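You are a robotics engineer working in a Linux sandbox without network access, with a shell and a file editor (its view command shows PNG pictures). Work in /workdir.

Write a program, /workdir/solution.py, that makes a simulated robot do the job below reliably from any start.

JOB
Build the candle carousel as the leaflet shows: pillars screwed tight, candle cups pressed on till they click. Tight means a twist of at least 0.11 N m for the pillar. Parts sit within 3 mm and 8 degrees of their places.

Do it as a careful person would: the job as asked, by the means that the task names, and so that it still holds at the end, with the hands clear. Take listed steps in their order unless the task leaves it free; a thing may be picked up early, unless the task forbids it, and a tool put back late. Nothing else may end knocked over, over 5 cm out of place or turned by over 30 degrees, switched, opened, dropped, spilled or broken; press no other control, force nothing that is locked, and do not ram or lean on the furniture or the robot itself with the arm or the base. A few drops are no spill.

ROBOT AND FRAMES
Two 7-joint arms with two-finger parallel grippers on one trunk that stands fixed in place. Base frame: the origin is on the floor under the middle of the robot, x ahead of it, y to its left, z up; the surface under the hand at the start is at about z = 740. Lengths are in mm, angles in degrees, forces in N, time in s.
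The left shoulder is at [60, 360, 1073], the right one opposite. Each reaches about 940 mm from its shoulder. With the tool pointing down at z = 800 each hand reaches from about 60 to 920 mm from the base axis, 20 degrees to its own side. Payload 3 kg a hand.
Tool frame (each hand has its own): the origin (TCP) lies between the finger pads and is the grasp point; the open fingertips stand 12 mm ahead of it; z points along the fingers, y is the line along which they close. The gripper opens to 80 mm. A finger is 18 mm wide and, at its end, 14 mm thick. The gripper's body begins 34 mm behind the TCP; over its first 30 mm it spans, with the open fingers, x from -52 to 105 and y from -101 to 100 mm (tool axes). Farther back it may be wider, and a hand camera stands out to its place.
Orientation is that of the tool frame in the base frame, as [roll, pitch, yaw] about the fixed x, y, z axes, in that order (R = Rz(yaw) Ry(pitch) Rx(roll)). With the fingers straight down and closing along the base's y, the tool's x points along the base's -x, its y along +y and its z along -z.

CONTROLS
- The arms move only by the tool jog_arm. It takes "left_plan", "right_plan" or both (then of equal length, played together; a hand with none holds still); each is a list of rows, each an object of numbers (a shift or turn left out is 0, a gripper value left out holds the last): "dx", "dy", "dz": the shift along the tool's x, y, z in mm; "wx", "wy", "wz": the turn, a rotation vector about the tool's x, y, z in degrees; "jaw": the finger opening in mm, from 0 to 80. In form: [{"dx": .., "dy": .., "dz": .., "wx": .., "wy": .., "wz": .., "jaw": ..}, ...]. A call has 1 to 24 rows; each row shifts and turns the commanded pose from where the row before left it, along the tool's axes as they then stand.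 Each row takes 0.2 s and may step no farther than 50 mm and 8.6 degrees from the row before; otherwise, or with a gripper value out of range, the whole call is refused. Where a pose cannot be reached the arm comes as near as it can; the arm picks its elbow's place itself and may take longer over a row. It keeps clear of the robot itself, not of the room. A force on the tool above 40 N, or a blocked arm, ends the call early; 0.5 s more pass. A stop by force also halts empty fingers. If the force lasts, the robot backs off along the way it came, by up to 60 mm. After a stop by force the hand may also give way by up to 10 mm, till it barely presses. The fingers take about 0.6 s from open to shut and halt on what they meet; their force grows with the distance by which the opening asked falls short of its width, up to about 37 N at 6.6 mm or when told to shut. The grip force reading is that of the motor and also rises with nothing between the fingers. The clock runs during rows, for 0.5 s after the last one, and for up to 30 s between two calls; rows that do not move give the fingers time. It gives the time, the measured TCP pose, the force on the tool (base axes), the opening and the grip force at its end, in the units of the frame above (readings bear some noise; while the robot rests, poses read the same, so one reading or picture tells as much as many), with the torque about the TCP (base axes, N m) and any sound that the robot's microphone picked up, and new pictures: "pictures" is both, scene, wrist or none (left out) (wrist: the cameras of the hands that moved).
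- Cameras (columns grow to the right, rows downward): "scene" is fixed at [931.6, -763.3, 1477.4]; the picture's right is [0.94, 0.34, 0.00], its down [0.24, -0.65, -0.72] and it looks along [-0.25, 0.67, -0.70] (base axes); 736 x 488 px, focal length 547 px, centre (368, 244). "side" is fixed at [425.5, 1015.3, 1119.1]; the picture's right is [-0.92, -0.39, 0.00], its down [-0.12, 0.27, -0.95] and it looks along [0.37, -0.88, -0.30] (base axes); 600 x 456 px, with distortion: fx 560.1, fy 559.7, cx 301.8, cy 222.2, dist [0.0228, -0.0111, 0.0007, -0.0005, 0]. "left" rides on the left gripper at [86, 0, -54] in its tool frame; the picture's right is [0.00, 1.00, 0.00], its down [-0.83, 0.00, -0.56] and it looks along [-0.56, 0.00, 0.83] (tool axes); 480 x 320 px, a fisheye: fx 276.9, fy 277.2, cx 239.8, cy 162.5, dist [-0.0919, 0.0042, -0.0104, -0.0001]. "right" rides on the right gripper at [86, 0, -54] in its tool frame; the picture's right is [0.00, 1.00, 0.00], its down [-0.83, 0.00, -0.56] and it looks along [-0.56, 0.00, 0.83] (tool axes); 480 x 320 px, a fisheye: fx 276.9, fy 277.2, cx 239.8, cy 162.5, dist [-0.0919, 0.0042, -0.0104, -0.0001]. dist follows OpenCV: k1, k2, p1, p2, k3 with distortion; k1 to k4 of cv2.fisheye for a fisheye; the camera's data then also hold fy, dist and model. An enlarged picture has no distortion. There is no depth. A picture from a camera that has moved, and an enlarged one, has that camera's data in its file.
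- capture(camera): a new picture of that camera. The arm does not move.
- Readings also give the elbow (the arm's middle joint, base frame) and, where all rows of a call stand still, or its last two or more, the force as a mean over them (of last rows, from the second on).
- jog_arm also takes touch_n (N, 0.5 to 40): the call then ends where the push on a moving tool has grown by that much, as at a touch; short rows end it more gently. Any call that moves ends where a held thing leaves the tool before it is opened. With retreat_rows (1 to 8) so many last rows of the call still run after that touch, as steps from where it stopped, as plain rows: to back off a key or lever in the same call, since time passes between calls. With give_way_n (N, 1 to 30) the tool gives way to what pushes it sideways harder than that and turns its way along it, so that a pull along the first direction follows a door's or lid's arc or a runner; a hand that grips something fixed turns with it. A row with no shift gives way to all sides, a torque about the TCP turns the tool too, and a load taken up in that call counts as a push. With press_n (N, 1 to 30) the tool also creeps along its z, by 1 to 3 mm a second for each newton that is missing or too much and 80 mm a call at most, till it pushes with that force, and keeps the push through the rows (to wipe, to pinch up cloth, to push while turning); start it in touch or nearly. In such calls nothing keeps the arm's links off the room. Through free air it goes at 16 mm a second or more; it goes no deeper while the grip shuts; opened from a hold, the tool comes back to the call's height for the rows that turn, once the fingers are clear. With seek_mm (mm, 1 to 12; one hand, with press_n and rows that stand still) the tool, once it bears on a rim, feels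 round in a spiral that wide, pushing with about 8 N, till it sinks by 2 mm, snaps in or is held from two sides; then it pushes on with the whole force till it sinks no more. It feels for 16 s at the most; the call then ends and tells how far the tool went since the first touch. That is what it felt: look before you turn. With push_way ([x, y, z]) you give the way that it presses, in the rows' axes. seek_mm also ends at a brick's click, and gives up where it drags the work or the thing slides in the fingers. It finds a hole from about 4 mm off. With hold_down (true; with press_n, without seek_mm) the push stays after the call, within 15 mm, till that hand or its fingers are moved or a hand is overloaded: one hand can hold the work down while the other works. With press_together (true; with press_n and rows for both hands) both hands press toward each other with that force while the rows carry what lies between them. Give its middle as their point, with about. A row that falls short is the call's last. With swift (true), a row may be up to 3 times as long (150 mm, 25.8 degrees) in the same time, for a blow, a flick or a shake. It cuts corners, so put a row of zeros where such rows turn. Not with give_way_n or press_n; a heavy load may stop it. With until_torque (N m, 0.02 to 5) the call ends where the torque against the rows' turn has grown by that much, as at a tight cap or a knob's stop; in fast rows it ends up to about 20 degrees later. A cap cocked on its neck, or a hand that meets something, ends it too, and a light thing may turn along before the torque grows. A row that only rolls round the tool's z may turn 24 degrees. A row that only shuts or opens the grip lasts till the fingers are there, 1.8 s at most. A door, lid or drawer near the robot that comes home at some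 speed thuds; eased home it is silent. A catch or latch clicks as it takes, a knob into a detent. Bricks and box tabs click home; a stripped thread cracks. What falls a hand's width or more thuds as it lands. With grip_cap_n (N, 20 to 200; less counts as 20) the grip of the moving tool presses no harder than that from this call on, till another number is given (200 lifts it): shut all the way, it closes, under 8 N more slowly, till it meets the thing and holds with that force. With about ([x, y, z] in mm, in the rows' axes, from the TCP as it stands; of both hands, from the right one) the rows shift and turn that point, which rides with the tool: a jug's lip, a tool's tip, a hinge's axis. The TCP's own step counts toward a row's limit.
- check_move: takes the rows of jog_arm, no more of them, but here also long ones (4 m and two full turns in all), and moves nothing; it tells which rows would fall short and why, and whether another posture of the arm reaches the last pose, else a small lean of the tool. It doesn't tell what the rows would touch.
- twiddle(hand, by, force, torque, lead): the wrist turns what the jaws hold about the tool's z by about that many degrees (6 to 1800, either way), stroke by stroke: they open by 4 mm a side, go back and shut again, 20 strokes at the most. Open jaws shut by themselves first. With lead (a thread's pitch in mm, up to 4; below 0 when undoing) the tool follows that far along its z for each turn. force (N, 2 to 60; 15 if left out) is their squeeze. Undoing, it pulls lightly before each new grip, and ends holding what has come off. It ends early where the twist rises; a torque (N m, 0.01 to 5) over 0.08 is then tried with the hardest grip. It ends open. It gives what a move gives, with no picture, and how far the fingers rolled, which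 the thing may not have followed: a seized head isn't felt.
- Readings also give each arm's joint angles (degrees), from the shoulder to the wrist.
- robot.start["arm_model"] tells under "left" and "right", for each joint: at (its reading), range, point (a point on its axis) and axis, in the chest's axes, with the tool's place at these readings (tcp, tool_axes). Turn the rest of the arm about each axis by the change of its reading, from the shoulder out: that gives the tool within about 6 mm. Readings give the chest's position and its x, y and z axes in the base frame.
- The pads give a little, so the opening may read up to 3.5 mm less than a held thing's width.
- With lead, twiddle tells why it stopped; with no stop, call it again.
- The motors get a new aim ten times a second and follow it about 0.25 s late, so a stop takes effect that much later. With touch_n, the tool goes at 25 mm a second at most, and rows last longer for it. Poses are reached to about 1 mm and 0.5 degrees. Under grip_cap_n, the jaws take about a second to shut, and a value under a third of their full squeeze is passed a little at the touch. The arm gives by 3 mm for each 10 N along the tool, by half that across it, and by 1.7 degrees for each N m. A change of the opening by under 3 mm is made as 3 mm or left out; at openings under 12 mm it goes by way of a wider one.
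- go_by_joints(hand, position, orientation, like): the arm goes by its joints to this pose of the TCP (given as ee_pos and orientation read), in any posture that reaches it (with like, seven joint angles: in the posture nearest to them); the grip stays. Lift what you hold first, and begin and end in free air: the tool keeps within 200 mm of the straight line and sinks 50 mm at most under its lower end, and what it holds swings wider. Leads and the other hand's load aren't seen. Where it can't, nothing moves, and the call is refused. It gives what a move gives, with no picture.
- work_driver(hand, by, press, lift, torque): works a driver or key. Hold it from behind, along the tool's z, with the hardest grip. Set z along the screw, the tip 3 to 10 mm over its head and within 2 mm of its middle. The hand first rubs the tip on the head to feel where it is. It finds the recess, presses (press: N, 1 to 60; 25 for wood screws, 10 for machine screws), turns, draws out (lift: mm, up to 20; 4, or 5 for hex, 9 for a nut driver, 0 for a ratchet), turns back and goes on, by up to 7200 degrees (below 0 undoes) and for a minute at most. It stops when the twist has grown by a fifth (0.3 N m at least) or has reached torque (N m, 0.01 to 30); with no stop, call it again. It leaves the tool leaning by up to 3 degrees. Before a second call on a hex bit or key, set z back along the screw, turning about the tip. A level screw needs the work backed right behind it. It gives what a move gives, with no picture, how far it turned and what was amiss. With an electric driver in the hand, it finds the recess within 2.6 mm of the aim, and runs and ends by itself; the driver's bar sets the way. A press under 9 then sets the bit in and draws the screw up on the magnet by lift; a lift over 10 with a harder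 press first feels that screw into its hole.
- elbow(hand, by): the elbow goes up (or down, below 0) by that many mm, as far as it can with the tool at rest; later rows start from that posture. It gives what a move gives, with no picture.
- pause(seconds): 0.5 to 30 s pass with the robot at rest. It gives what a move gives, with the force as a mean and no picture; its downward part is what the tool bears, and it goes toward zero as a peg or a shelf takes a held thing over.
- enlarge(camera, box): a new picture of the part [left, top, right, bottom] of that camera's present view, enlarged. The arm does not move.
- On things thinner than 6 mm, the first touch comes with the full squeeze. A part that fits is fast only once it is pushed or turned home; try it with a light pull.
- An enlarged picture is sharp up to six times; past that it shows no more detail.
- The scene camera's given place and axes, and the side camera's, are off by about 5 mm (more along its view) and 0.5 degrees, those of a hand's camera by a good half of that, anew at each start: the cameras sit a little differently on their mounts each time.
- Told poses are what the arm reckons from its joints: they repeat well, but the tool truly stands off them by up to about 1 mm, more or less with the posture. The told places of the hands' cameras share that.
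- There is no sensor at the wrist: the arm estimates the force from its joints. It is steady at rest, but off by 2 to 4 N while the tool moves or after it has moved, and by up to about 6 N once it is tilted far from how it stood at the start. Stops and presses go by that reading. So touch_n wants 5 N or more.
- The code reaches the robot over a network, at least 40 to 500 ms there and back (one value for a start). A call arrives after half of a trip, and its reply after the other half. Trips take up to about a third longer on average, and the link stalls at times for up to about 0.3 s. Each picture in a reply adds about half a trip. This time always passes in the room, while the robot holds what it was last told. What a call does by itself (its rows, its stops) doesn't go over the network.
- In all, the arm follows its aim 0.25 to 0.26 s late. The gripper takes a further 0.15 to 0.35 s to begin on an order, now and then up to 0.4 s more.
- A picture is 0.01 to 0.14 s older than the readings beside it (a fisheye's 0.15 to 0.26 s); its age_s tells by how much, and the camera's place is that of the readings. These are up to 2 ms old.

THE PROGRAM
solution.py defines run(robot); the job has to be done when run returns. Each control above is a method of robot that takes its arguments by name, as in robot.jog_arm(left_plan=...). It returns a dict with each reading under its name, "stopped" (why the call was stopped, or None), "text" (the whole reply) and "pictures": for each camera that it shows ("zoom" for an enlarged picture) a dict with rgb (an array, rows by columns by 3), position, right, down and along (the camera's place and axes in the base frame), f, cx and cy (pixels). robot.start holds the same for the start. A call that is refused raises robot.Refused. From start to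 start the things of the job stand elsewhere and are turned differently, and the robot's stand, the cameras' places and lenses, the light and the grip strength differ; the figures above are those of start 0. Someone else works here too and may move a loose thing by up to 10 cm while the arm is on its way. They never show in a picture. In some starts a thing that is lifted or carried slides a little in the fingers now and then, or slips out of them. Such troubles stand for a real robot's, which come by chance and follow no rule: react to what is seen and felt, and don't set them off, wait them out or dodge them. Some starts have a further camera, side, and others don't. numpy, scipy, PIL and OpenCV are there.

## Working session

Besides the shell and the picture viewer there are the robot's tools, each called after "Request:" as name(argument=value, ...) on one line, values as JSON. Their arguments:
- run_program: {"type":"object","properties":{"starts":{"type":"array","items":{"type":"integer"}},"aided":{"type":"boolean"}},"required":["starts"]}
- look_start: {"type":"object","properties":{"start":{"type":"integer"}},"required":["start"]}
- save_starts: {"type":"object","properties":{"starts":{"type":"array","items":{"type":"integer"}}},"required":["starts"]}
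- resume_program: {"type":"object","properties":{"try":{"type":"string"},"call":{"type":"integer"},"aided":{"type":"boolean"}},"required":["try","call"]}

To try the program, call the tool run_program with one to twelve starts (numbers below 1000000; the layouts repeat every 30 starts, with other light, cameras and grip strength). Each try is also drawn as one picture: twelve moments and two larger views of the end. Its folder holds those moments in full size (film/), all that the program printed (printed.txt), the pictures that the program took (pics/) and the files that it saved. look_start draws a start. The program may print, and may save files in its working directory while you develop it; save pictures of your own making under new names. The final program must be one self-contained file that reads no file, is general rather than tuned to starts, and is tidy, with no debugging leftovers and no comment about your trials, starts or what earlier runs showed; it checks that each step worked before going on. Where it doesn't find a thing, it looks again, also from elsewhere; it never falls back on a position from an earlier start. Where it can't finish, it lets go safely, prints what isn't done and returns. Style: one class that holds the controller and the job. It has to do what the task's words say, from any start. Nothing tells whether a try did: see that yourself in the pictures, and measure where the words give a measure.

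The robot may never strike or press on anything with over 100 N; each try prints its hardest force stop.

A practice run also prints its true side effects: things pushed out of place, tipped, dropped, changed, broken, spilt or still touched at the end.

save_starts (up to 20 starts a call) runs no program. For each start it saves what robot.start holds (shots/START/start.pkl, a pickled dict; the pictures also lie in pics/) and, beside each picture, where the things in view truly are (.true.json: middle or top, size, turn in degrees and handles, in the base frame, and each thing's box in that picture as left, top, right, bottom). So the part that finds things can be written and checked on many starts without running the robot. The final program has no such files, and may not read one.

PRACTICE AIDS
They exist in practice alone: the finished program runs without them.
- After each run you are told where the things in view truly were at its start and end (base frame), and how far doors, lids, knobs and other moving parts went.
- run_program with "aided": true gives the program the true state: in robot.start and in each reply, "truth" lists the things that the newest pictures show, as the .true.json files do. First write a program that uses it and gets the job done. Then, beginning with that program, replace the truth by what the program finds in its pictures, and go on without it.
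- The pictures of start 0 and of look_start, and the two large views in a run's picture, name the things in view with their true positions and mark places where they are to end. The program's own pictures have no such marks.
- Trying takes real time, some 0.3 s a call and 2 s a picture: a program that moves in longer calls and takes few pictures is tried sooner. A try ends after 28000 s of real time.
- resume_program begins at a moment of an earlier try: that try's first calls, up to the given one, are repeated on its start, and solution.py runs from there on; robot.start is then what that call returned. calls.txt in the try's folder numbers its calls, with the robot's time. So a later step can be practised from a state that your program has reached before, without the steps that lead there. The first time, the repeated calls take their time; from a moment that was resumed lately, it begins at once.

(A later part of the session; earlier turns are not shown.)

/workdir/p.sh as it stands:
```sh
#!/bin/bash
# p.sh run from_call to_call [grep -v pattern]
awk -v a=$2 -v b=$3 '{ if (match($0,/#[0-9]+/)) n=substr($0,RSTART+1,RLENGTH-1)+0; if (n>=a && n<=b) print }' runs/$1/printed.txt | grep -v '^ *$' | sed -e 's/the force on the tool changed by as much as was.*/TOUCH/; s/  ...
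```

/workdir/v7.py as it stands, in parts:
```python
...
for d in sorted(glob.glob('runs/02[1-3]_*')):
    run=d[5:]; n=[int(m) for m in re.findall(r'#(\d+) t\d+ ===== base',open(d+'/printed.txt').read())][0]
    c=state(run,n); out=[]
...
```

```bash
cd /workdir; ls runs | tail -3; W=170 ./p.sh 028_start187 328 360 'glide' | head -40; echo; W=170 ./p.sh 028_start187 403 440 'glide' | head -40
```

```text
027_start208
027_start209
028_start187
#328 t914 fit base W q0.37 (658.6 -9.8 740.0 | -4.3 l0.0) d [-0.1 0.3 0. ] err -0.4 0.2 0.5 yaw -0.3
#328 t914 ===== tree cpu 93
#328 t914 PICK platter right score 19.3 az -169 tilt 0 (658.6 -9.8 764.0 | -19.3 l0.0)
#335 t936 fit platter W q0.37 (660.3 -9.8 764.0 | -17.9 l0.0) d [1.7 0. 0. ] err 1.3 0.2 -0.0 yaw 2.1
#338 t943 fit platter held W q0.38 (660.0 -9.8 764.0 | -16.5 l0.0) d [-0.3 -0. 0. ] err 1.0 0.2 -0.0 yaw 3.5
#338 t943 HELD platter (660.0 -9.8 764.0 | -16.5 l0.0) d [-0.3 -0. 0. ] err 1.0 0.2 -0.0 yaw 3.5
#338 t943 opening 7.6 32.3 joints [28.7, 35.4, 1.8, 91.4, -1.0, 53.3, 18.9]
#340 t951 release platter (658.6 -9.8 764.0 | 120.7 l0.0)
#344 t956 fit base W q0.36 (657.5 -9.5 740.0 | -4.3 l0.0) d [-1.1 0.4 0. ] err -1.5 0.5 0.5 yaw -0.3
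#344 t956 fit platter W q0.43 (658.0 -9.8 764.0 | 118.2 l0.0) d [ 0.5 -0.3 0. ] err -2.0 0.2 -0.0 yaw 2.2
#344 t956 PICK tree right score 13.6 az -105 tilt -30 (613.8 -366.8 740.0 | 0.1 l0.0)
#347 t964 fit tree W q0.55 (610.1 -365.8 740.0 | 0.1 l0.0) d [-3.7 1. 0. ] err 0.1 2.2 0.0
#351 t972 fit tree held Z q0.45 (608.4 -365.0 771.0 | 0.1 l0.0) d [-2.3 1.1 0.6] err -0.6 2.0 1.0
#351 t972 fit tree held Z q0.45 (608.0 -366.5 770.8 | 0.1 l0.2) d [-0.4 -1.5 -0.2] err -1.0 0.4 0.8
#351 t972 fit tree held Z q0.48 (608.5 -364.6 771.1 | 0.1 l1.2) d [0.5 2. 0.3] err -0.7 1.9 1.1
#351 t972 HELD tree (608.4 -365.0 771.0 | 0.1 l0.0) d [-2.3 1.1 0.6] err -0.6 2.0 1.0
#351 t972 opening 22.1 32.4 joints [-33.0, 32.4, 27.8, 126.5, 37.2, 25.8, -118.1]
#354 t980 fit base W q0.35 (658.3 -8.7 740.0 | -4.3 l0.0) d [0.8 0.8 0. ] err -0.7 1.3 0.5 yaw -0.3
#354 t980 fit platter W q0.46 (658.9 -9.2 764.0 | 116.4 l0.0) d [ 0.6 -0.5 -0. ] err -1.1 0.8 -0.0 yaw 0.4
#355 t980 fit tree held Z q0.45 (655.7 -45.3 853.2 | -1.8 l0.1) d [-0.6 -1.9 -0.3] err -0.2 0.7 0.2
#355 t980 fit tree held Z q0.46 (655.8 -45.2 853.2 | -1.8 l0.2) d [0. 0.1 0. ] err -0.2 0.7 0.2
#355 t980 fit tree held Z q0.44 (655.7 -45.5 853.2 | -1.8 l0.5) d [-0.1 -0.3 -0. ] err -0.2 0.7 0.2
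#355 t980 HELD tree (655.7 -45.3 853.2 | -1.8 l0.1) d [-0.6 -1.9 -0.3] err -0.2 0.7 0.2
#355 t980 !!!!! the tree sits badly in the fingers
#355 t980 ===== mishap cpu 104
Looking again, because the tree sits badly in the fingers.
#356 t980 fit tree held Z q0.40 (656.2 -43.8 853.4 | -1.8 l0.1) d [0.4 1.4 0.2] err 0.2 2.2 0.4
#356 t980 fit tree held Z q0.40 (656.2 -43.7 853.5 | -1.8 l0.2) d [0. 0.1 0. ] err 0.2 2.2 0.5
#356 t980 fit tree held Z q0.40 (656.2 -43.6 853.5 | -1.8 l0.1) d [0.1 0.1 0. ] err 0.3 2.3 0.5
#356 t980 HELD tree (656.2 -43.8 853.4 | -1.8 l0.1) d [0.4 1.4 0.2] err 0.2 2.2 0.4
#358 t988 fit tree held Z q0.48 (595.7 -339.0 765.0 | 0.1 l0.3) d [0.2 0.2 0.4] err -0.2 2.0 1.0
#358 t988 fit tree held Z q0.49 (595.8 -338.6 765.1 | 0.1 l0.8) d [0.1 0.4 0.1] err -0.2 2.0 1.0
#358 t988 fit tree held Z q0.49 (595.8 -338.6 765.0 | 0.1 l0.8) d [ 0. -0. -0.] err -0.2 2.0 1.0
#358 t988 HELD tree (595.7 -339.0 765.0 | 0.1 l0.3) d [0.2 0.2 0.4] err -0.2 2.0 1.0
 #360 right {'touch_n': 6} [597.6, -339.7, 763.5] F [-3.3, 3.1, 0.4] Mz 0.02 w 22.1 row 7: TOUCH
#360 t993 touch 0.7 off [-1.3 -0. ] [-0.3 0.6] az -105
#360 t993 release tree (596.7 -338.4 740.0 | -0.0 l0.0)

#403 t1107 fit base W q0.42 (658.4 -8.6 740.0 | -3.7 l0.0) d [-0.2 0.4 0. ] err -0.6 1.4 0.5 yaw 0.3
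#403 t1107 ===== house cpu 132
#406 t1114 fit house W q0.53 (695.3 -350.0 740.0 | 120.1 l0.0) d [2.5 3.4 0. ] err 0.3 2.0 -0.5 yaw 0.1
#406 t1114 fit house W q0.53 (695.3 -350.0 740.0 | 120.2 l0.0) d [2.3 4. 0. ] err 0.3 2.0 -0.5 yaw 0.2
#406 t1114 FOUND house (695.3 -350.0 740.0 | 120.1 l0.0) seen 0.71 err 0.3 2.0 -0.5 yaw 0.1
#409 t1122 fit house W q0.38 (695.0 -350.3 740.0 | -61.6 l0.0) d [-0.4 -0.3 0. ] err -0.0 1.7 -0.5 yaw -1.6
#409 t1122 fit house W q0.37 (694.8 -350.4 740.0 | 118.3 l0.0) d [1.8 0.6 0. ] err -0.2 1.6 -0.5 yaw -1.7
#409 t1122 FOUND house (695.0 -350.3 740.0 | -61.6 l0.0) seen 0.79 err -0.0 1.7 -0.5 yaw -1.6
#410 t1122 fit house Z q0.23 (695.0 -350.2 740.0 | -57.1 l0.0) d [-0. 0.1 0. ] err -0.0 1.8 -0.5 yaw 2.9
#410 t1122 fit house Z q0.19 (695.4 -349.8 740.0 | -58.8 l0.0) d [0.4 0.4 0. ] err 0.4 2.2 -0.5 yaw 1.2
#410 t1122 PICK platter right score 19.3 az -169 tilt 0 (658.4 -8.6 764.0 | 115.8 l0.0)
#414 t1144 fit platter W q0.40 (660.6 -8.8 764.0 | 118.9 l0.0) d [ 2.2 -0.2 0. ] err 1.6 0.2 -0.0 yaw 1.9
#417 t1150 fit platter held W q0.37 (660.5 -9.1 764.0 | 123.1 l0.0) d [-0.1 -0.3 0. ] err 1.5 -0.1 -0.0 yaw 6.1
#417 t1150 HELD platter (660.5 -9.1 764.0 | 123.1 l0.0) d [-0.1 -0.3 0. ] err 1.5 -0.1 -0.0 yaw 6.1
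#417 t1150 opening 7.6 32.1 joints [33.4, 35.7, -3.7, 91.1, 2.6, 53.4, 14.8]
#419 t1158 release platter (658.4 -8.6 764.0 | -104.2 l0.0)
#423 t1163 fit base W q0.36 (657.5 -9.5 740.0 | -3.7 l0.0) d [-0.9 -0.9 0. ] err -1.5 0.5 0.5 yaw 0.3
#423 t1163 fit platter W q0.48 (658.0 -9.6 764.0 | -109.7 l0.0) d [ 0.6 -0.1 0. ] err -2.0 0.4 -0.0 yaw 2.3
#423 t1163 !!!!! no way was found to bring the house to its place
#423 t1163 ===== mishap cpu 154
Looking again, because no way was found to bring the house to its place.
#425 t1169 ===== work cpu 154
#437 t1208 fit leaflet W q0.32 (965.7 -67.0 740.0 | 8.2 l0.0) d [ 1.4 -0.4 0. ] 
#437 t1208 fit base W q0.22 (658.4 -11.5 740.0 | -2.4 l0.0) d [ 0.9 -2. 0. ] err -0.6 -1.5 0.5 yaw 1.6
#437 t1208 fit fan W q0.44 (918.4 315.5 740.0 | 0.4 l0.0) d [0.1 0. 0. ] err -0.6 0.5 0.0 yaw 0.4
#437 t1208 fit rack W q0.23 (790.5 -236.0 740.0 | -88.3 l0.0) d [1. 0.2 0. ] 
#437 t1208 fit beam W q0.57 (713.3 352.9 740.0 | 66.2 l0.0) d [-0.2 0.4 0. ] err -0.7 -0.1 0.0 yaw 0.2
#437 t1208 fit cup W q0.58 (590.0 -251.7 740.0 | 29.8 l0.0) d [0.7 0.3 0. ] err 2.0 1.3 -0.0
#437 t1208 fit cup W q0.26 (668.2 -268.8 740.0 | 0.0 l0.0) d [-0.9 -0.6 0. ] 
#437 t1208 fit cup W q0.48 (632.2 -420.0 740.0 | -0.2 l0.0) d [ 0.3 -0.5 0. ] err 3.2 1.0 0.0
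#437 t1208 fit cup W q0.22 (688.3 -510.4 740.0 | -45.1 l0.0) d [-0.3 -0. 0. ] err -0.7 -0.4 0.0
#437 t1208 fit house W q0.31 (693.4 -353.7 740.0 | -59.1 l0.0) d [-2. -4. 0.] err -1.6 -1.7 -0.5 yaw 0.9
#437 t1208 fit dog W q0.18 (891.2 -96.1 740.0 | -100.8 l0.0) d [1.4 0.8 0. ] err -1.2 0.9 0.5 yaw 1.2
#437 t1208 ===== house cpu 160
```

```bash
cd /workdir; W=170 ./p.sh 027_start185 183 228 'glide' | tail -22; echo; W=170 ./p.sh 027_start199 290 306 'glide' | tail -22; cat v2.py
```

```text
#217 t566 fit house Z q0.43 (696.2 -493.4 740.0 | 120.2 l0.0) d [-0.5 -0.1 0. ] err 0.2 0.6 -0.5 yaw 0.2
#217 t566 fit house Z q0.42 (696.2 -493.4 740.0 | 120.2 l0.0) d [ 0. -0. 0.] err 0.2 0.6 -0.5 yaw 0.2
#217 t566 PICK house right score 13.0 az -60 tilt -36 (696.2 -493.4 740.0 | 120.2 l0.0)
#220 t574 fit house W q0.43 (694.8 -491.2 740.0 | 120.4 l0.0) d [-1.3 2.2 0. ] err -1.2 2.8 -0.5 yaw 0.4
#224 t582 fit house held Z q0.44 (695.3 -492.8 770.6 | 120.4 l0.0) d [ 0.8 -2.3 0.9] err 0.3 1.2 0.1 yaw 0.4
#224 t582 fit house held Z q0.52 (694.1 -490.8 770.9 | 120.4 l1.4) d [-1.2 2. 0.4] err -0.7 2.7 0.4 yaw 0.4
#224 t582 fit house held Z q0.58 (694.2 -490.9 770.6 | 120.4 l3.1) d [ 0.1 -0.1 -0.3] err -0.2 2.1 0.1 yaw 0.4
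#224 t582 HELD house (695.3 -492.8 770.6 | 120.4 l0.0) d [ 0.8 -2.3 0.9] err 0.3 1.2 0.1 yaw 0.4
#224 t582 opening 20.0 34.4 joints [-21.4, 55.3, 4.4, 74.3, 19.9, 78.9, -146.9]
#226 t588 fit base W q0.43 (658.9 -25.1 740.0 | -6.2 l0.0) d [ 1.9 -0.5 0. ] err 0.9 0.9 0.5 yaw -0.2
#226 t588 fit platter W q0.42 (659.0 -24.0 764.0 | -109.4 l0.0) d [0.1 1. 0. ] err 1.0 2.0 -0.0 yaw -0.4
#227 t588 fit house held Z q0.50 (662.4 -57.3 919.9 | 72.5 l0.3) d [-1.2 -0.1 -0.2] err -0.7 0.7 0.4 yaw 0.5
#227 t588 fit house held Z q0.57 (663.1 -55.1 920.0 | 72.5 l3.4) d [0.7 2.2 0.1] err -0.3 1.7 0.4 yaw 0.5
#227 t588 fit house held Z q0.58 (663.1 -55.1 920.0 | 72.5 l3.4) d [0. 0. 0.] err -0.3 1.7 0.5 yaw 0.5
#227 t588 HELD house (662.4 -57.3 919.9 | 72.5 l0.3) d [-1.2 -0.1 -0.2] err -0.7 0.7 0.4 yaw 0.5
#227 t588 !!!!! the house sits badly in the fingers
#227 t588 ===== mishap cpu 101
Looking again, because the house sits badly in the fingers.
#228 t588 fit house held Z q0.55 (662.9 -56.1 920.3 | 72.5 l0.3) d [0.5 1.2 0.4] err -0.2 1.9 0.8 yaw 0.5
#228 t588 fit house held Z q0.58 (663.0 -55.7 920.3 | 72.5 l0.6) d [0.1 0.4 0. ] err -0.1 2.2 0.8 yaw 0.5
#228 t588 fit house held Z q0.58 (663.0 -55.7 920.3 | 72.5 l0.6) d [0. 0. 0.] err -0.1 2.2 0.8 yaw 0.5
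#228 t588 HELD house (662.9 -56.1 920.3 | 72.5 l0.3) d [0.5 1.2 0.4] err -0.2 1.9 0.8 yaw 0.5

#292 t708 fit dog Z q0.31 (657.1 254.2 740.0 | -177.2 l0.0) d [-3. -0.7 0. ] err -0.9 0.1 0.5 yaw 2.8
#292 t708 fit dog Z q0.31 (657.1 254.2 740.0 | -177.2 l0.0) d [-0. 0. 0.] err -0.9 0.1 0.5 yaw 2.8
#292 t708 PICK dog left score 13.6 az 93 tilt -30 (657.1 254.2 740.0 | -177.2 l0.0)
#296 t717 fit dog W q0.42 (656.9 253.5 740.0 | 179.4 l0.0) d [-0.2 -0.7 0. ] err -1.1 -0.5 0.5 yaw -0.6
#300 t724 fit dog held Z q0.30 (654.4 250.9 769.2 | 179.4 l0.1) d [-2.3 -2.6 -0.9] err -0.6 -4.0 -0.3 yaw -0.6
#300 t724 fit dog held Z q0.47 (654.6 250.3 770.6 | 179.4 l9.0) d [ 0.1 -0.6 1.5] err -0.4 -1.0 0.8 yaw -0.6
#300 t724 fit dog held Z q0.47 (654.5 250.1 770.7 | 179.4 l9.3) d [-0. -0.2 0. ] err -0.4 -1.0 0.8 yaw -0.6
#300 t724 HELD dog (654.5 250.1 770.7 | 179.4 l9.3) d [-2.2 -3.4 0.6] err -0.4 -1.0 0.8 yaw -0.6
#300 t724 opening 18.7 34.9 joints [-37.3, 47.2, 42.9, 114.8, -0.5, 29.8, -94.2]
#304 t733 fit base W q0.43 (651.0 -6.3 740.0 | 11.9 l0.0) d [ 0.2 -0.7 0. ] err -1.0 -0.3 0.5 yaw -0.1
#304 t733 fit platter W q0.50 (650.9 -6.3 764.0 | -165.5 l0.0) d [-0. -0. 0.] err -1.1 0.7 0.0 yaw -0.5
#305 t733 fit dog held Z q0.49 (643.5 27.7 860.3 | -166.9 l0.0) d [-0.1 0.3 -0.1] err -0.4 -1.7 -0.2 yaw 0.1
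#305 t733 fit dog held Z q0.50 (643.5 27.7 860.3 | -166.9 l0.0) d [-0. 0. -0.] err -0.5 -1.7 -0.2 yaw 0.1
#305 t733 fit dog held Z q0.50 (643.5 27.8 860.3 | -166.9 l0.1) d [-0. 0. -0.] err -0.4 -1.7 -0.2 yaw 0.1
#305 t733 HELD dog (643.5 27.7 860.3 | -166.9 l0.0) d [-0.1 0.3 -0.1] err -0.4 -1.7 -0.2 yaw 0.1
#305 t733 !!!!! the dog sits badly in the fingers
#305 t733 ===== mishap cpu 136
Looking again, because the dog sits badly in the fingers.
#306 t733 fit dog held Z q0.49 (643.6 27.7 860.3 | -166.9 l0.0) d [0.1 0. 0. ] err -0.3 -1.7 -0.2 yaw 0.1
#306 t733 fit dog held Z q0.50 (643.6 27.8 860.3 | -166.9 l0.1) d [-0. 0. -0.] err -0.3 -1.7 -0.2 yaw 0.1
#306 t733 fit dog held Z q0.50 (643.6 27.8 860.3 | -166.9 l0.1) d [0. 0. 0.] err -0.3 -1.7 -0.2 yaw 0.1
#306 t733 HELD dog (643.6 27.7 860.3 | -166.9 l0.0) d [0.1 0. 0. ] err -0.3 -1.7 -0.2 yaw 0.1
from lg import *
import sys
c=state(sys.argv[1],int(sys.argv[2])); kind=sys.argv[3]
for p in c.parts: print(p.kind,fmt(p.pose),p.holder and p.holder.kind,end='; ')
item=[p for p in c.parts if p.kind==kind and c.is_loose(p)][0]
ways=GRASPS[kind]+ROUGH.get(kind,[])
def show(name,parts):
    e=c.eases(item,item.pose,c.relief(parts),True)
    print('\n',name,[(list(HANDS)[h][0],ways[w][2],np.flatnonzero(e[h,w])*15,round(e[h,w].max(),1)) for h in range(2) for w in range(len(ways)) if e[h,w].any()])
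show('all',c.besides(item))
show('none',[])
show('leaflet only',[c.the('leaflet')])
show('no leaflet',c.besides(item,c.the('leaflet')))
show('no candles',[p for p in c.besides(item) if p.kind!='candle'])
show('no base',c.besides(item,*c.stack(c.the('base'))))
```

```bash
cd /workdir; grep -H '!!!!!' runs/02[1-8]_*/printed.txt | grep -v '^runs/026' | sed 's/runs\///; s/\/printed.txt//' | cut -c1-150; echo; awk 'length>120' src/[0-4]_*.py | wc -l; awk 'length>120{print length}' src/[0-4]_*.py | sort -n | tail -3
```

```text
021_start120:#243 t660 !!!!! the tree is no longer where it was
021_start120:#301 t845 !!!!! the right hand was stopped on its way: stopped in row 3 (right hand): the force on the tool changed by as much as was ask
021_start120:#345 t988 !!!!! the right hand does not reach its goal
021_start120:#410 t1210 !!!!! the left hand was stopped on its way: stopped in row 3 (left hand): the force on the tool changed by as much as was aske
021_start120:#436 t1299 !!!!! the fingers missed the platter
021_start120:#450 t1340 !!!!! Traceback (most recent call last):
021_start120:#462 t1389 !!!!! Traceback (most recent call last):
021_start121:#374 t873 !!!!! the dog does not go into its place
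021_start121:#499 t1151 !!!!! the right hand was stopped on its way: stopped in row 2 (right hand): the force on the tool passed its limit at 40 N (th
021_start121:#522 t1223 !!!!! the cup is no longer where it was
021_start121:#634 t1496 !!!!! the cup is no longer where it was
021_start121:#653 t1581 !!!!! the cup is not where it was
021_start121:#671 t1660 !!!!! the cup is not where it was
021_start121:#692 t1754 !!!!! the cup is not where it was
021_start123:#163 t494 !!!!! the right hand was stopped on its way: stopped in row 3 (right hand): the force on the tool changed by as much as was ask
021_start123:#197 t604 !!!!! the right hand was stopped on its way: stopped in row 3 (right hand): the force on the tool changed by as much as was ask
021_start123:#230 t714 !!!!! the right hand was stopped on its way: stopped in row 4 (right hand): the force on the tool changed by as much as was ask
021_start123:#265 t827 !!!!! the right hand was stopped on its way: stopped in row 4 (right hand): the force on the tool changed by as much as was ask
021_start123:#297 t941 !!!!! the right hand was stopped on its way: stopped in row 5 (right hand): the force on the tool changed by as much as was ask
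021_start123:#333 t1062 !!!!! the right hand was stopped on its way: stopped in row 5 (right hand): the force on the tool changed by as much as was as
021_start123:#367 t1184 !!!!! the right hand was stopped on its way: stopped in row 3 (right hand): the force on the tool changed by as much as was as
021_start125:#488 t1185 !!!!! the cup does not go into its place
021_start125:#572 t1395 !!!!! the right hand was stopped on its way: stopped in row 2 (right hand): the force on the tool passed its limit at 40 N (th
021_start125:#759 t1860 !!!!! the tree is not to be seen
021_start125:#771 t1906 !!!!! the tree is not to be seen
021_start125:#784 t1956 !!!!! the beam is not to be seen
021_start125:#796 t2002 !!!!! the tree is not to be seen
021_start125:#809 t2050 !!!!! the tree is not to be seen
021_start127:#94 t248 !!!!! the base cannot be brought within reach
021_start127:#253 t681 !!!!! the right hand was stopped on its way: stopped in row 3 (right hand): the force on the tool changed by as much as was ask
021_start127:#317 t834 !!!!! the right hand was stopped on its way: stopped in row 5 (right hand): the force on the tool changed by as much as was ask
021_start127:#351 t940 !!!!! the right hand was stopped on its way: stopped in row 4 (right hand): the force on the tool changed by as much as was ask
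021_start127:#386 t1046 !!!!! the right hand does not reach its goal
021_start127:#435 t1174 !!!!! the tree sits badly in the fingers
021_start127:#486 t1307 !!!!! the right hand was stopped on its way: stopped in row 4 (right hand): the force on the tool changed by as much as was as
021_start131:#134 t380 !!!!! the platter is no longer where it was
021_start131:#304 t810 !!!!! the tree is no longer where it was
021_start131:#317 t847 !!!!! the fallen tree cannot be taken up
021_start131:#329 t894 !!!!! the fallen tree cannot be taken up
021_start131:#341 t937 !!!!! the fallen tree cannot be taken up
021_start131:#353 t982 !!!!! the fallen tree cannot be taken up
021_start131:#365 t1026 !!!!! the fallen tree cannot be taken up
021_start132:#177 t529 !!!!! the right hand was stopped on its way: stopped in row 4 (right hand): the force on the tool changed by as much as was ask
021_start132:#216 t644 !!!!! the tree sits badly in the fingers
021_start132:#250 t755 !!!!! the right hand was stopped on its way: stopped in row 4 (right hand): the force on the tool changed by as much as was ask
021_start132:#291 t873 !!!!! the tree sits badly in the fingers
021_start132:#329 t991 !!!!! the tree sits badly in the fingers
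021_start132:#374 t1120 !!!!! the right hand was stopped on its way: stopped in row 4 (right hand): the force on the tool changed by as much as was as
021_start132:#408 t1239 !!!!! the right hand was stopped on its way: stopped in row 4 (right hand): the force on the tool changed by as much as was as
021_start135:#183 t544 !!!!! the right hand was stopped on its way: stopped in row 4 (right hand): the force on the tool changed by as much as was ask
021_start135:#218 t660 !!!!! the right hand does not reach its goal
021_start135:#251 t771 !!!!! the right hand was stopped on its way: stopped in row 5 (right hand): the force on the tool changed by as much as was ask
021_start135:#283 t884 !!!!! the right hand was stopped on its way: stopped in row 4 (right hand): the force on the tool changed by as much as was ask
021_start135:#316 t997 !!!!! the right hand was stopped on its way: stopped in row 3 (right hand): the force on the tool changed by as much as was ask
021_start135:#348 t1105 !!!!! the right hand was stopped on its way: stopped in row 4 (right hand): the force on the tool changed by as much as was as
021_start135:#372 t1198 !!!!! the platter is not where it was
021_start137:#278 t756 !!!!! the right hand was stopped on its way: stopped in row 4 (right hand): the force on the tool changed by as much as was ask
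021_start137:#298 t809 !!!!! the tree is not to be seen
021_start137:#310 t876 !!!!! the tree is not to be seen
021_start137:#330 t962 !!!!! the fingers missed the platter
021_start137:#343 t997 !!!!! the tree is not to be seen
021_start137:#363 t1086 !!!!! the fingers missed the platter
021_start137:#385 t1166 !!!!! the fingers missed the platter
021_start140:#64 t187 !!!!! the base cannot be brought within reach
021_start140:#193 t583 !!!!! the right hand was stopped on its way: stopped in row 13 (right hand): the arm was blocked (forearm on something outside)
021_start140:#235 t719 !!!!! the tree sits badly in the fingers
021_start140:#269 t834 !!!!! the right hand was stopped on its way: stopped in row 4 (right hand): the force on the tool changed by as much as was ask
021_start140:#301 t946 !!!!! the right hand was stopped on its way: stopped in row 5 (right hand): the force on the tool changed by as much as was ask
021_start140:#333 t1057 !!!!! the right hand was stopped on its way: stopped in row 3 (right hand): the force on the tool changed by as much as was as
021_start140:#366 t1169 !!!!! the right hand was stopped on its way: stopped in row 3 (right hand): the force on the tool changed by as much as was as
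021_start143:#292 t740 !!!!! the tree is no longer where it was
021_start143:#308 t782 !!!!! the tree is not to be seen
021_start143:#320 t844 !!!!! the tree is not to be seen
021_start143:#332 t889 !!!!! the fallen tree cannot be taken up
021_start143:#344 t935 !!!!! the fallen tree cannot be taken up
021_start143:#356 t981 !!!!! the fallen tree cannot be taken up
021_start143:#369 t1024 !!!!! the fallen tree cannot be taken up
021_start146:#105 t221 !!!!! the pillar does not go into its place
021_start146:#190 t390 !!!!! the pillar does not go into its place
021_start146:#343 t792 !!!!! the tree sits badly in the fingers
021_start146:#378 t901 !!!!! the right hand was stopped on its way: stopped in row 4 (right hand): the force on the tool changed by as much as was ask
021_start146:#422 t1019 !!!!! the right hand was stopped on its way: stopped in row 4 (right hand): the force on the tool changed by as much as was as
021_start146:#456 t1120 !!!!! the right hand was stopped on its way: stopped in row 3 (right hand): the force on the tool changed by as much as was as
021_start146:#491 t1223 !!!!! the right hand was stopped on its way: stopped in row 4 (right hand): the force on the tool changed by as much as was as
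022_start154:#371 t922 !!!!! the cup sits badly in the fingers
023_start159:#19 t32 !!!!! the house is not to be seen
023_start159:#39 t127 !!!!! the platter is no longer where it was
023_start159:#546 t1317 !!!!! the beam does not go into its place
023_start164:#343 t795 !!!!! the cup is no longer where it was
023_start164:#390 t906 !!!!! the right hand was stopped on its way: stopped in row 6 (right hand): the held thing left the tool; the commanded pose is
023_start164:#409 t962 !!!!! the cup is not where it was
023_start164:#428 t1020 !!!!! the cup is not where it was
023_start164:#447 t1080 !!!!! the cup is not where it was
023_start164:#467 t1142 !!!!! the cup is not where it was
023_start164:#489 t1215 !!!!! the cup is not where it was
023_start169:#149 t385 !!!!! no way was found to bring the tree to its place
023_start169:#163 t425 !!!!! no way was found to bring the tree to its place
023_start171:#402 t922 !!!!! no way was found to bring the cup to its place
023_start171:#417 t963 !!!!! no way was found to bring the cup to its place
023_start171:#429 t1013 !!!!! no way was found to bring the cup to its place
023_start171:#441 t1057 !!!!! no way was found to bring the cup to its place
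023_start171:#453 t1099 !!!!! no way was found to bring the cup to its place
023_start171:#465 t1145 !!!!! no way was found to bring the cup to its place
023_start171:#477 t1189 !!!!! no way was found to bring the cup to its place
023_start172:#19 t29 !!!!! the house is not to be seen
023_start172:#39 t126 !!!!! the house is not where it was
023_start174:#118 t316 !!!!! the platter is no longer where it was
023_start175:#28 t69 !!!!! the cup is no longer where it was
023_start175:#428 t984 !!!!! the right hand was stopped on its way: stopped in row 5 (right hand): the held thing left the tool; the commanded pose is
023_start177:#538 t1183 !!!!! the fan is not where it was
024_start164:#412 t973 !!!!! the fallen cup cannot be taken up
024_start164:#425 t1016 !!!!! the fallen cup cannot be taken up
024_start164:#437 t1054 !!!!! the fallen cup cannot be taken up
025_start164:#529 t1295 !!!!! no way was found to bring the cup to its place
025_start164:#544 t1342 !!!!! no way was found to bring the cup to its place
025_start164:#557 t1391 !!!!! no way was found to bring the cup to its place
027_start185:#227 t588 !!!!! the house sits badly in the fingers
027_start185:#426 t1119 !!!!! the cup is no longer where it was
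027_start187:#40 t110 !!!!! the cup is no longer where it was
027_start187:#120 t319 !!!!! the right hand was stopped on its way: stopped in row 4 (right hand): the held thing left the tool; the commanded pose is
027_start187:#154 t417 !!!!! the fallen pillar cannot be taken up
027_start187:#168 t454 !!!!! the fallen pillar cannot be taken up
027_start187:#180 t497 !!!!! the fallen pillar cannot be taken up
027_start187:#192 t545 !!!!! the fallen pillar cannot be taken up
027_start187:#204 t590 !!!!! the fallen pillar cannot be taken up
027_start199:#305 t733 !!!!! the dog sits badly in the fingers
027_start200:#143 t370 !!!!! the platter is no longer where it was
027_start208:#550 t1220 !!!!! the fan is not where it was
027_start209:#545 t1220 !!!!! the beam does not go into its place
028_start187:#355 t980 !!!!! the tree sits badly in the fingers
028_start187:#423 t1163 !!!!! no way was found to bring the house to its place

29
129
129
130
```

```bash
cd /workdir; awk 'length>120{print FILENAME":"FNR": "$0}' src/[0-4]_*.py; sed -n 18,30p src/1_vision.py; cat sub.py; python3 -m pyflakes --version 2>&1 | head -1; python3 -m flake8 --version 2>&1 | head -1
```

```text
src/0_head.py:114:     'rack': [('pale', box((-134, 134), (-24, 24), (0, 8)))] + [('pale', lathe((2.3, 0), (2.3, 12), at=p)) for p in SPIKES]
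src/0_head.py:116:     'leaflet': [('white', prism(212, (0, 0), (148, 260), (149, 259), (1, 0))), ('white', box((2, 190), (-212, 212), (0, 1)))],
src/0_head.py:194:         dots.append(np.concatenate([np.linspace(a, b, 2 + int(np.linalg.norm(b - a) / 4)) for a, b in edges[first_edge:]]))
src/1_vision.py:48:         pose[:3, :3] = Rotation.from_matrix(np.column_stack([picture[k] for k in ('right', 'down', 'along')])).as_matrix()
src/1_vision.py:87:         start, end = (np.float32(carry(inverse, p) @ form.planes[:, :3].T + form.planes[:, 3] + 0.12) for p in (eye, points))
src/1_vision.py:164:                 doubled = np.column_stack([normals[:, 0] ** 2 - normals[:, 1] ** 2, 2 * normals.prod(1)]) * weights[:, None]
src/2_motion.py:27:             step = np.linalg.solve(slopes @ slopes.transpose(0, 2, 1) + 100 * np.eye(5), slopes @ error[..., None])[..., 0]
src/2_motion.py:61:         rows, columns = (np.clip((points[:, k] - np.float32(CORNER[k])) / CELL + 0.5, 0, EXTENT[1 - k] - 1).astype(np.int32)
src/2_motion.py:67:         """For each margin, how far each tool pose must rise for the arm and the given points of the hand to be clear."""
src/2_motion.py:70:         links = [wrist + (elbow - wrist) * share + axes[:, 5] * side for share in (0, 0.15, 0.3) for side in (-70, 0, 70)]
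src/3_move.py:54:             body = np.concatenate([body, *(carry(np.linalg.inv(self.tool(hand)) @ item.pose, skin(item.kind)) for item in load)])
src/3_move.py:123:         """Fits a part, with what is fast on it, from the best of these first steps. Returns the support and the pose."""
src/3_move.py:128:             support = self.fit(trial, views, spread, self.besides(*body), frame @ start, 1500 // len(starts) + 200, focus)
src/3_move.py:145:         self.measure(item, views, (off, off, 0, 0, 0, 10), starts=[turn(z=angle) for angle in range(-within, within + 1, 15)])
src/3_move.py:220:         poses = [self.search(stack, shift(z=self.table) @ np.array(family), views, known, region) for family in families]
src/4_job.py:51:         """A pose on a free spot to leave the part at in one of these attitudes, with room for a later grasp; or None."""
src/4_job.py:75:                 first, second = self.pair(item, take, between), self.pair(item, between, between if goal is None else leave)
src/4_job.py:87:         """If the hands get to none of these poses round a part, sets aside one of the fewest parts that are to blame."""
src/4_job.py:108:         """Tool poses round a lying part, so far along its axis, by (turn from that axis, tilt), with the palm clear of it."""
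src/4_job.py:112:         tools = np.array([shift(x, y, max(z, floor + 2 - carry(attitude, shape('finger').corners)[:, 2].min())) @ attitude
src/4_job.py:135:             for hand, way in np.transpose(np.unravel_index(np.argsort(-scores, None)[:min(6, (eases > 0).sum())], scores.shape)):
src/4_job.py:179:         """Finds how the part sits in the fingers, which it may have slid and swung in. Flat sides lie square in them."""
src/4_job.py:298:             self.fit([foot], [view], spread, [], shift(*foot.pose[:3, 3]) @ facing, 4000, lambda points: points[:, 2] < 8.5)
src/4_job.py:323:             shaft = self.locate(platter, [view], (1.5, 1.5, 0, 1, 1, 0), platter.pose, focus=lambda points: points[:, 2] > 110)[1]
src/4_job.py:327:         view = self.close_view(hand, np.concatenate([carry(pose, lathe((15, 0), (15, 25))) for pose in (goal, item.pose)]))
src/4_job.py:454:         """Turns a pillar between the fingers; returns whether it stopped them as a tight one does, or took the base along."""
src/4_job.py:465:         """Runs a pillar down on its stud by long strokes, feels for the thread's end, nips it up and tries the twist."""
src/4_job.py:551:                  *(('candle', cup, shift(z=12)) for cup in cups), ('beam', base, shift(z=145)), ('fan', platter, shift(z=154))]
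src/4_job.py:594:         undone = [f'place a {kind}' for kind, _, _ in self.empty_seats()] + ['tighten a pillar' for _ in self.slack_pillars()]
                       for kind, slots in (('pillar', SPIKES), ('candle', HOLDERS)) for slot in slots]

    def the(self, kind):
        return next(item for item in self.parts if item.kind == kind)

    def stack(self, item):
        """The part and all that stands on it."""
        return [item] + [upper for other in self.parts if other.holder is item for upper in self.stack(other)]

    def besides(self, *items):
        return [item for item in self.parts if item not in items]

    def put_at(self, item, pose):
def sub(p,*pairs):
    p='/workdir/src/'+p; s=open(p).read()
    for a,b in zip(pairs[::2],pairs[1::2]):
        assert s.count(a)==1,(p,a,s.count(a)); s=s.replace(a,b)
    open(p,'w').write(s)
python3.13: No module named pyflakes
python3.13: No module named flake8
```

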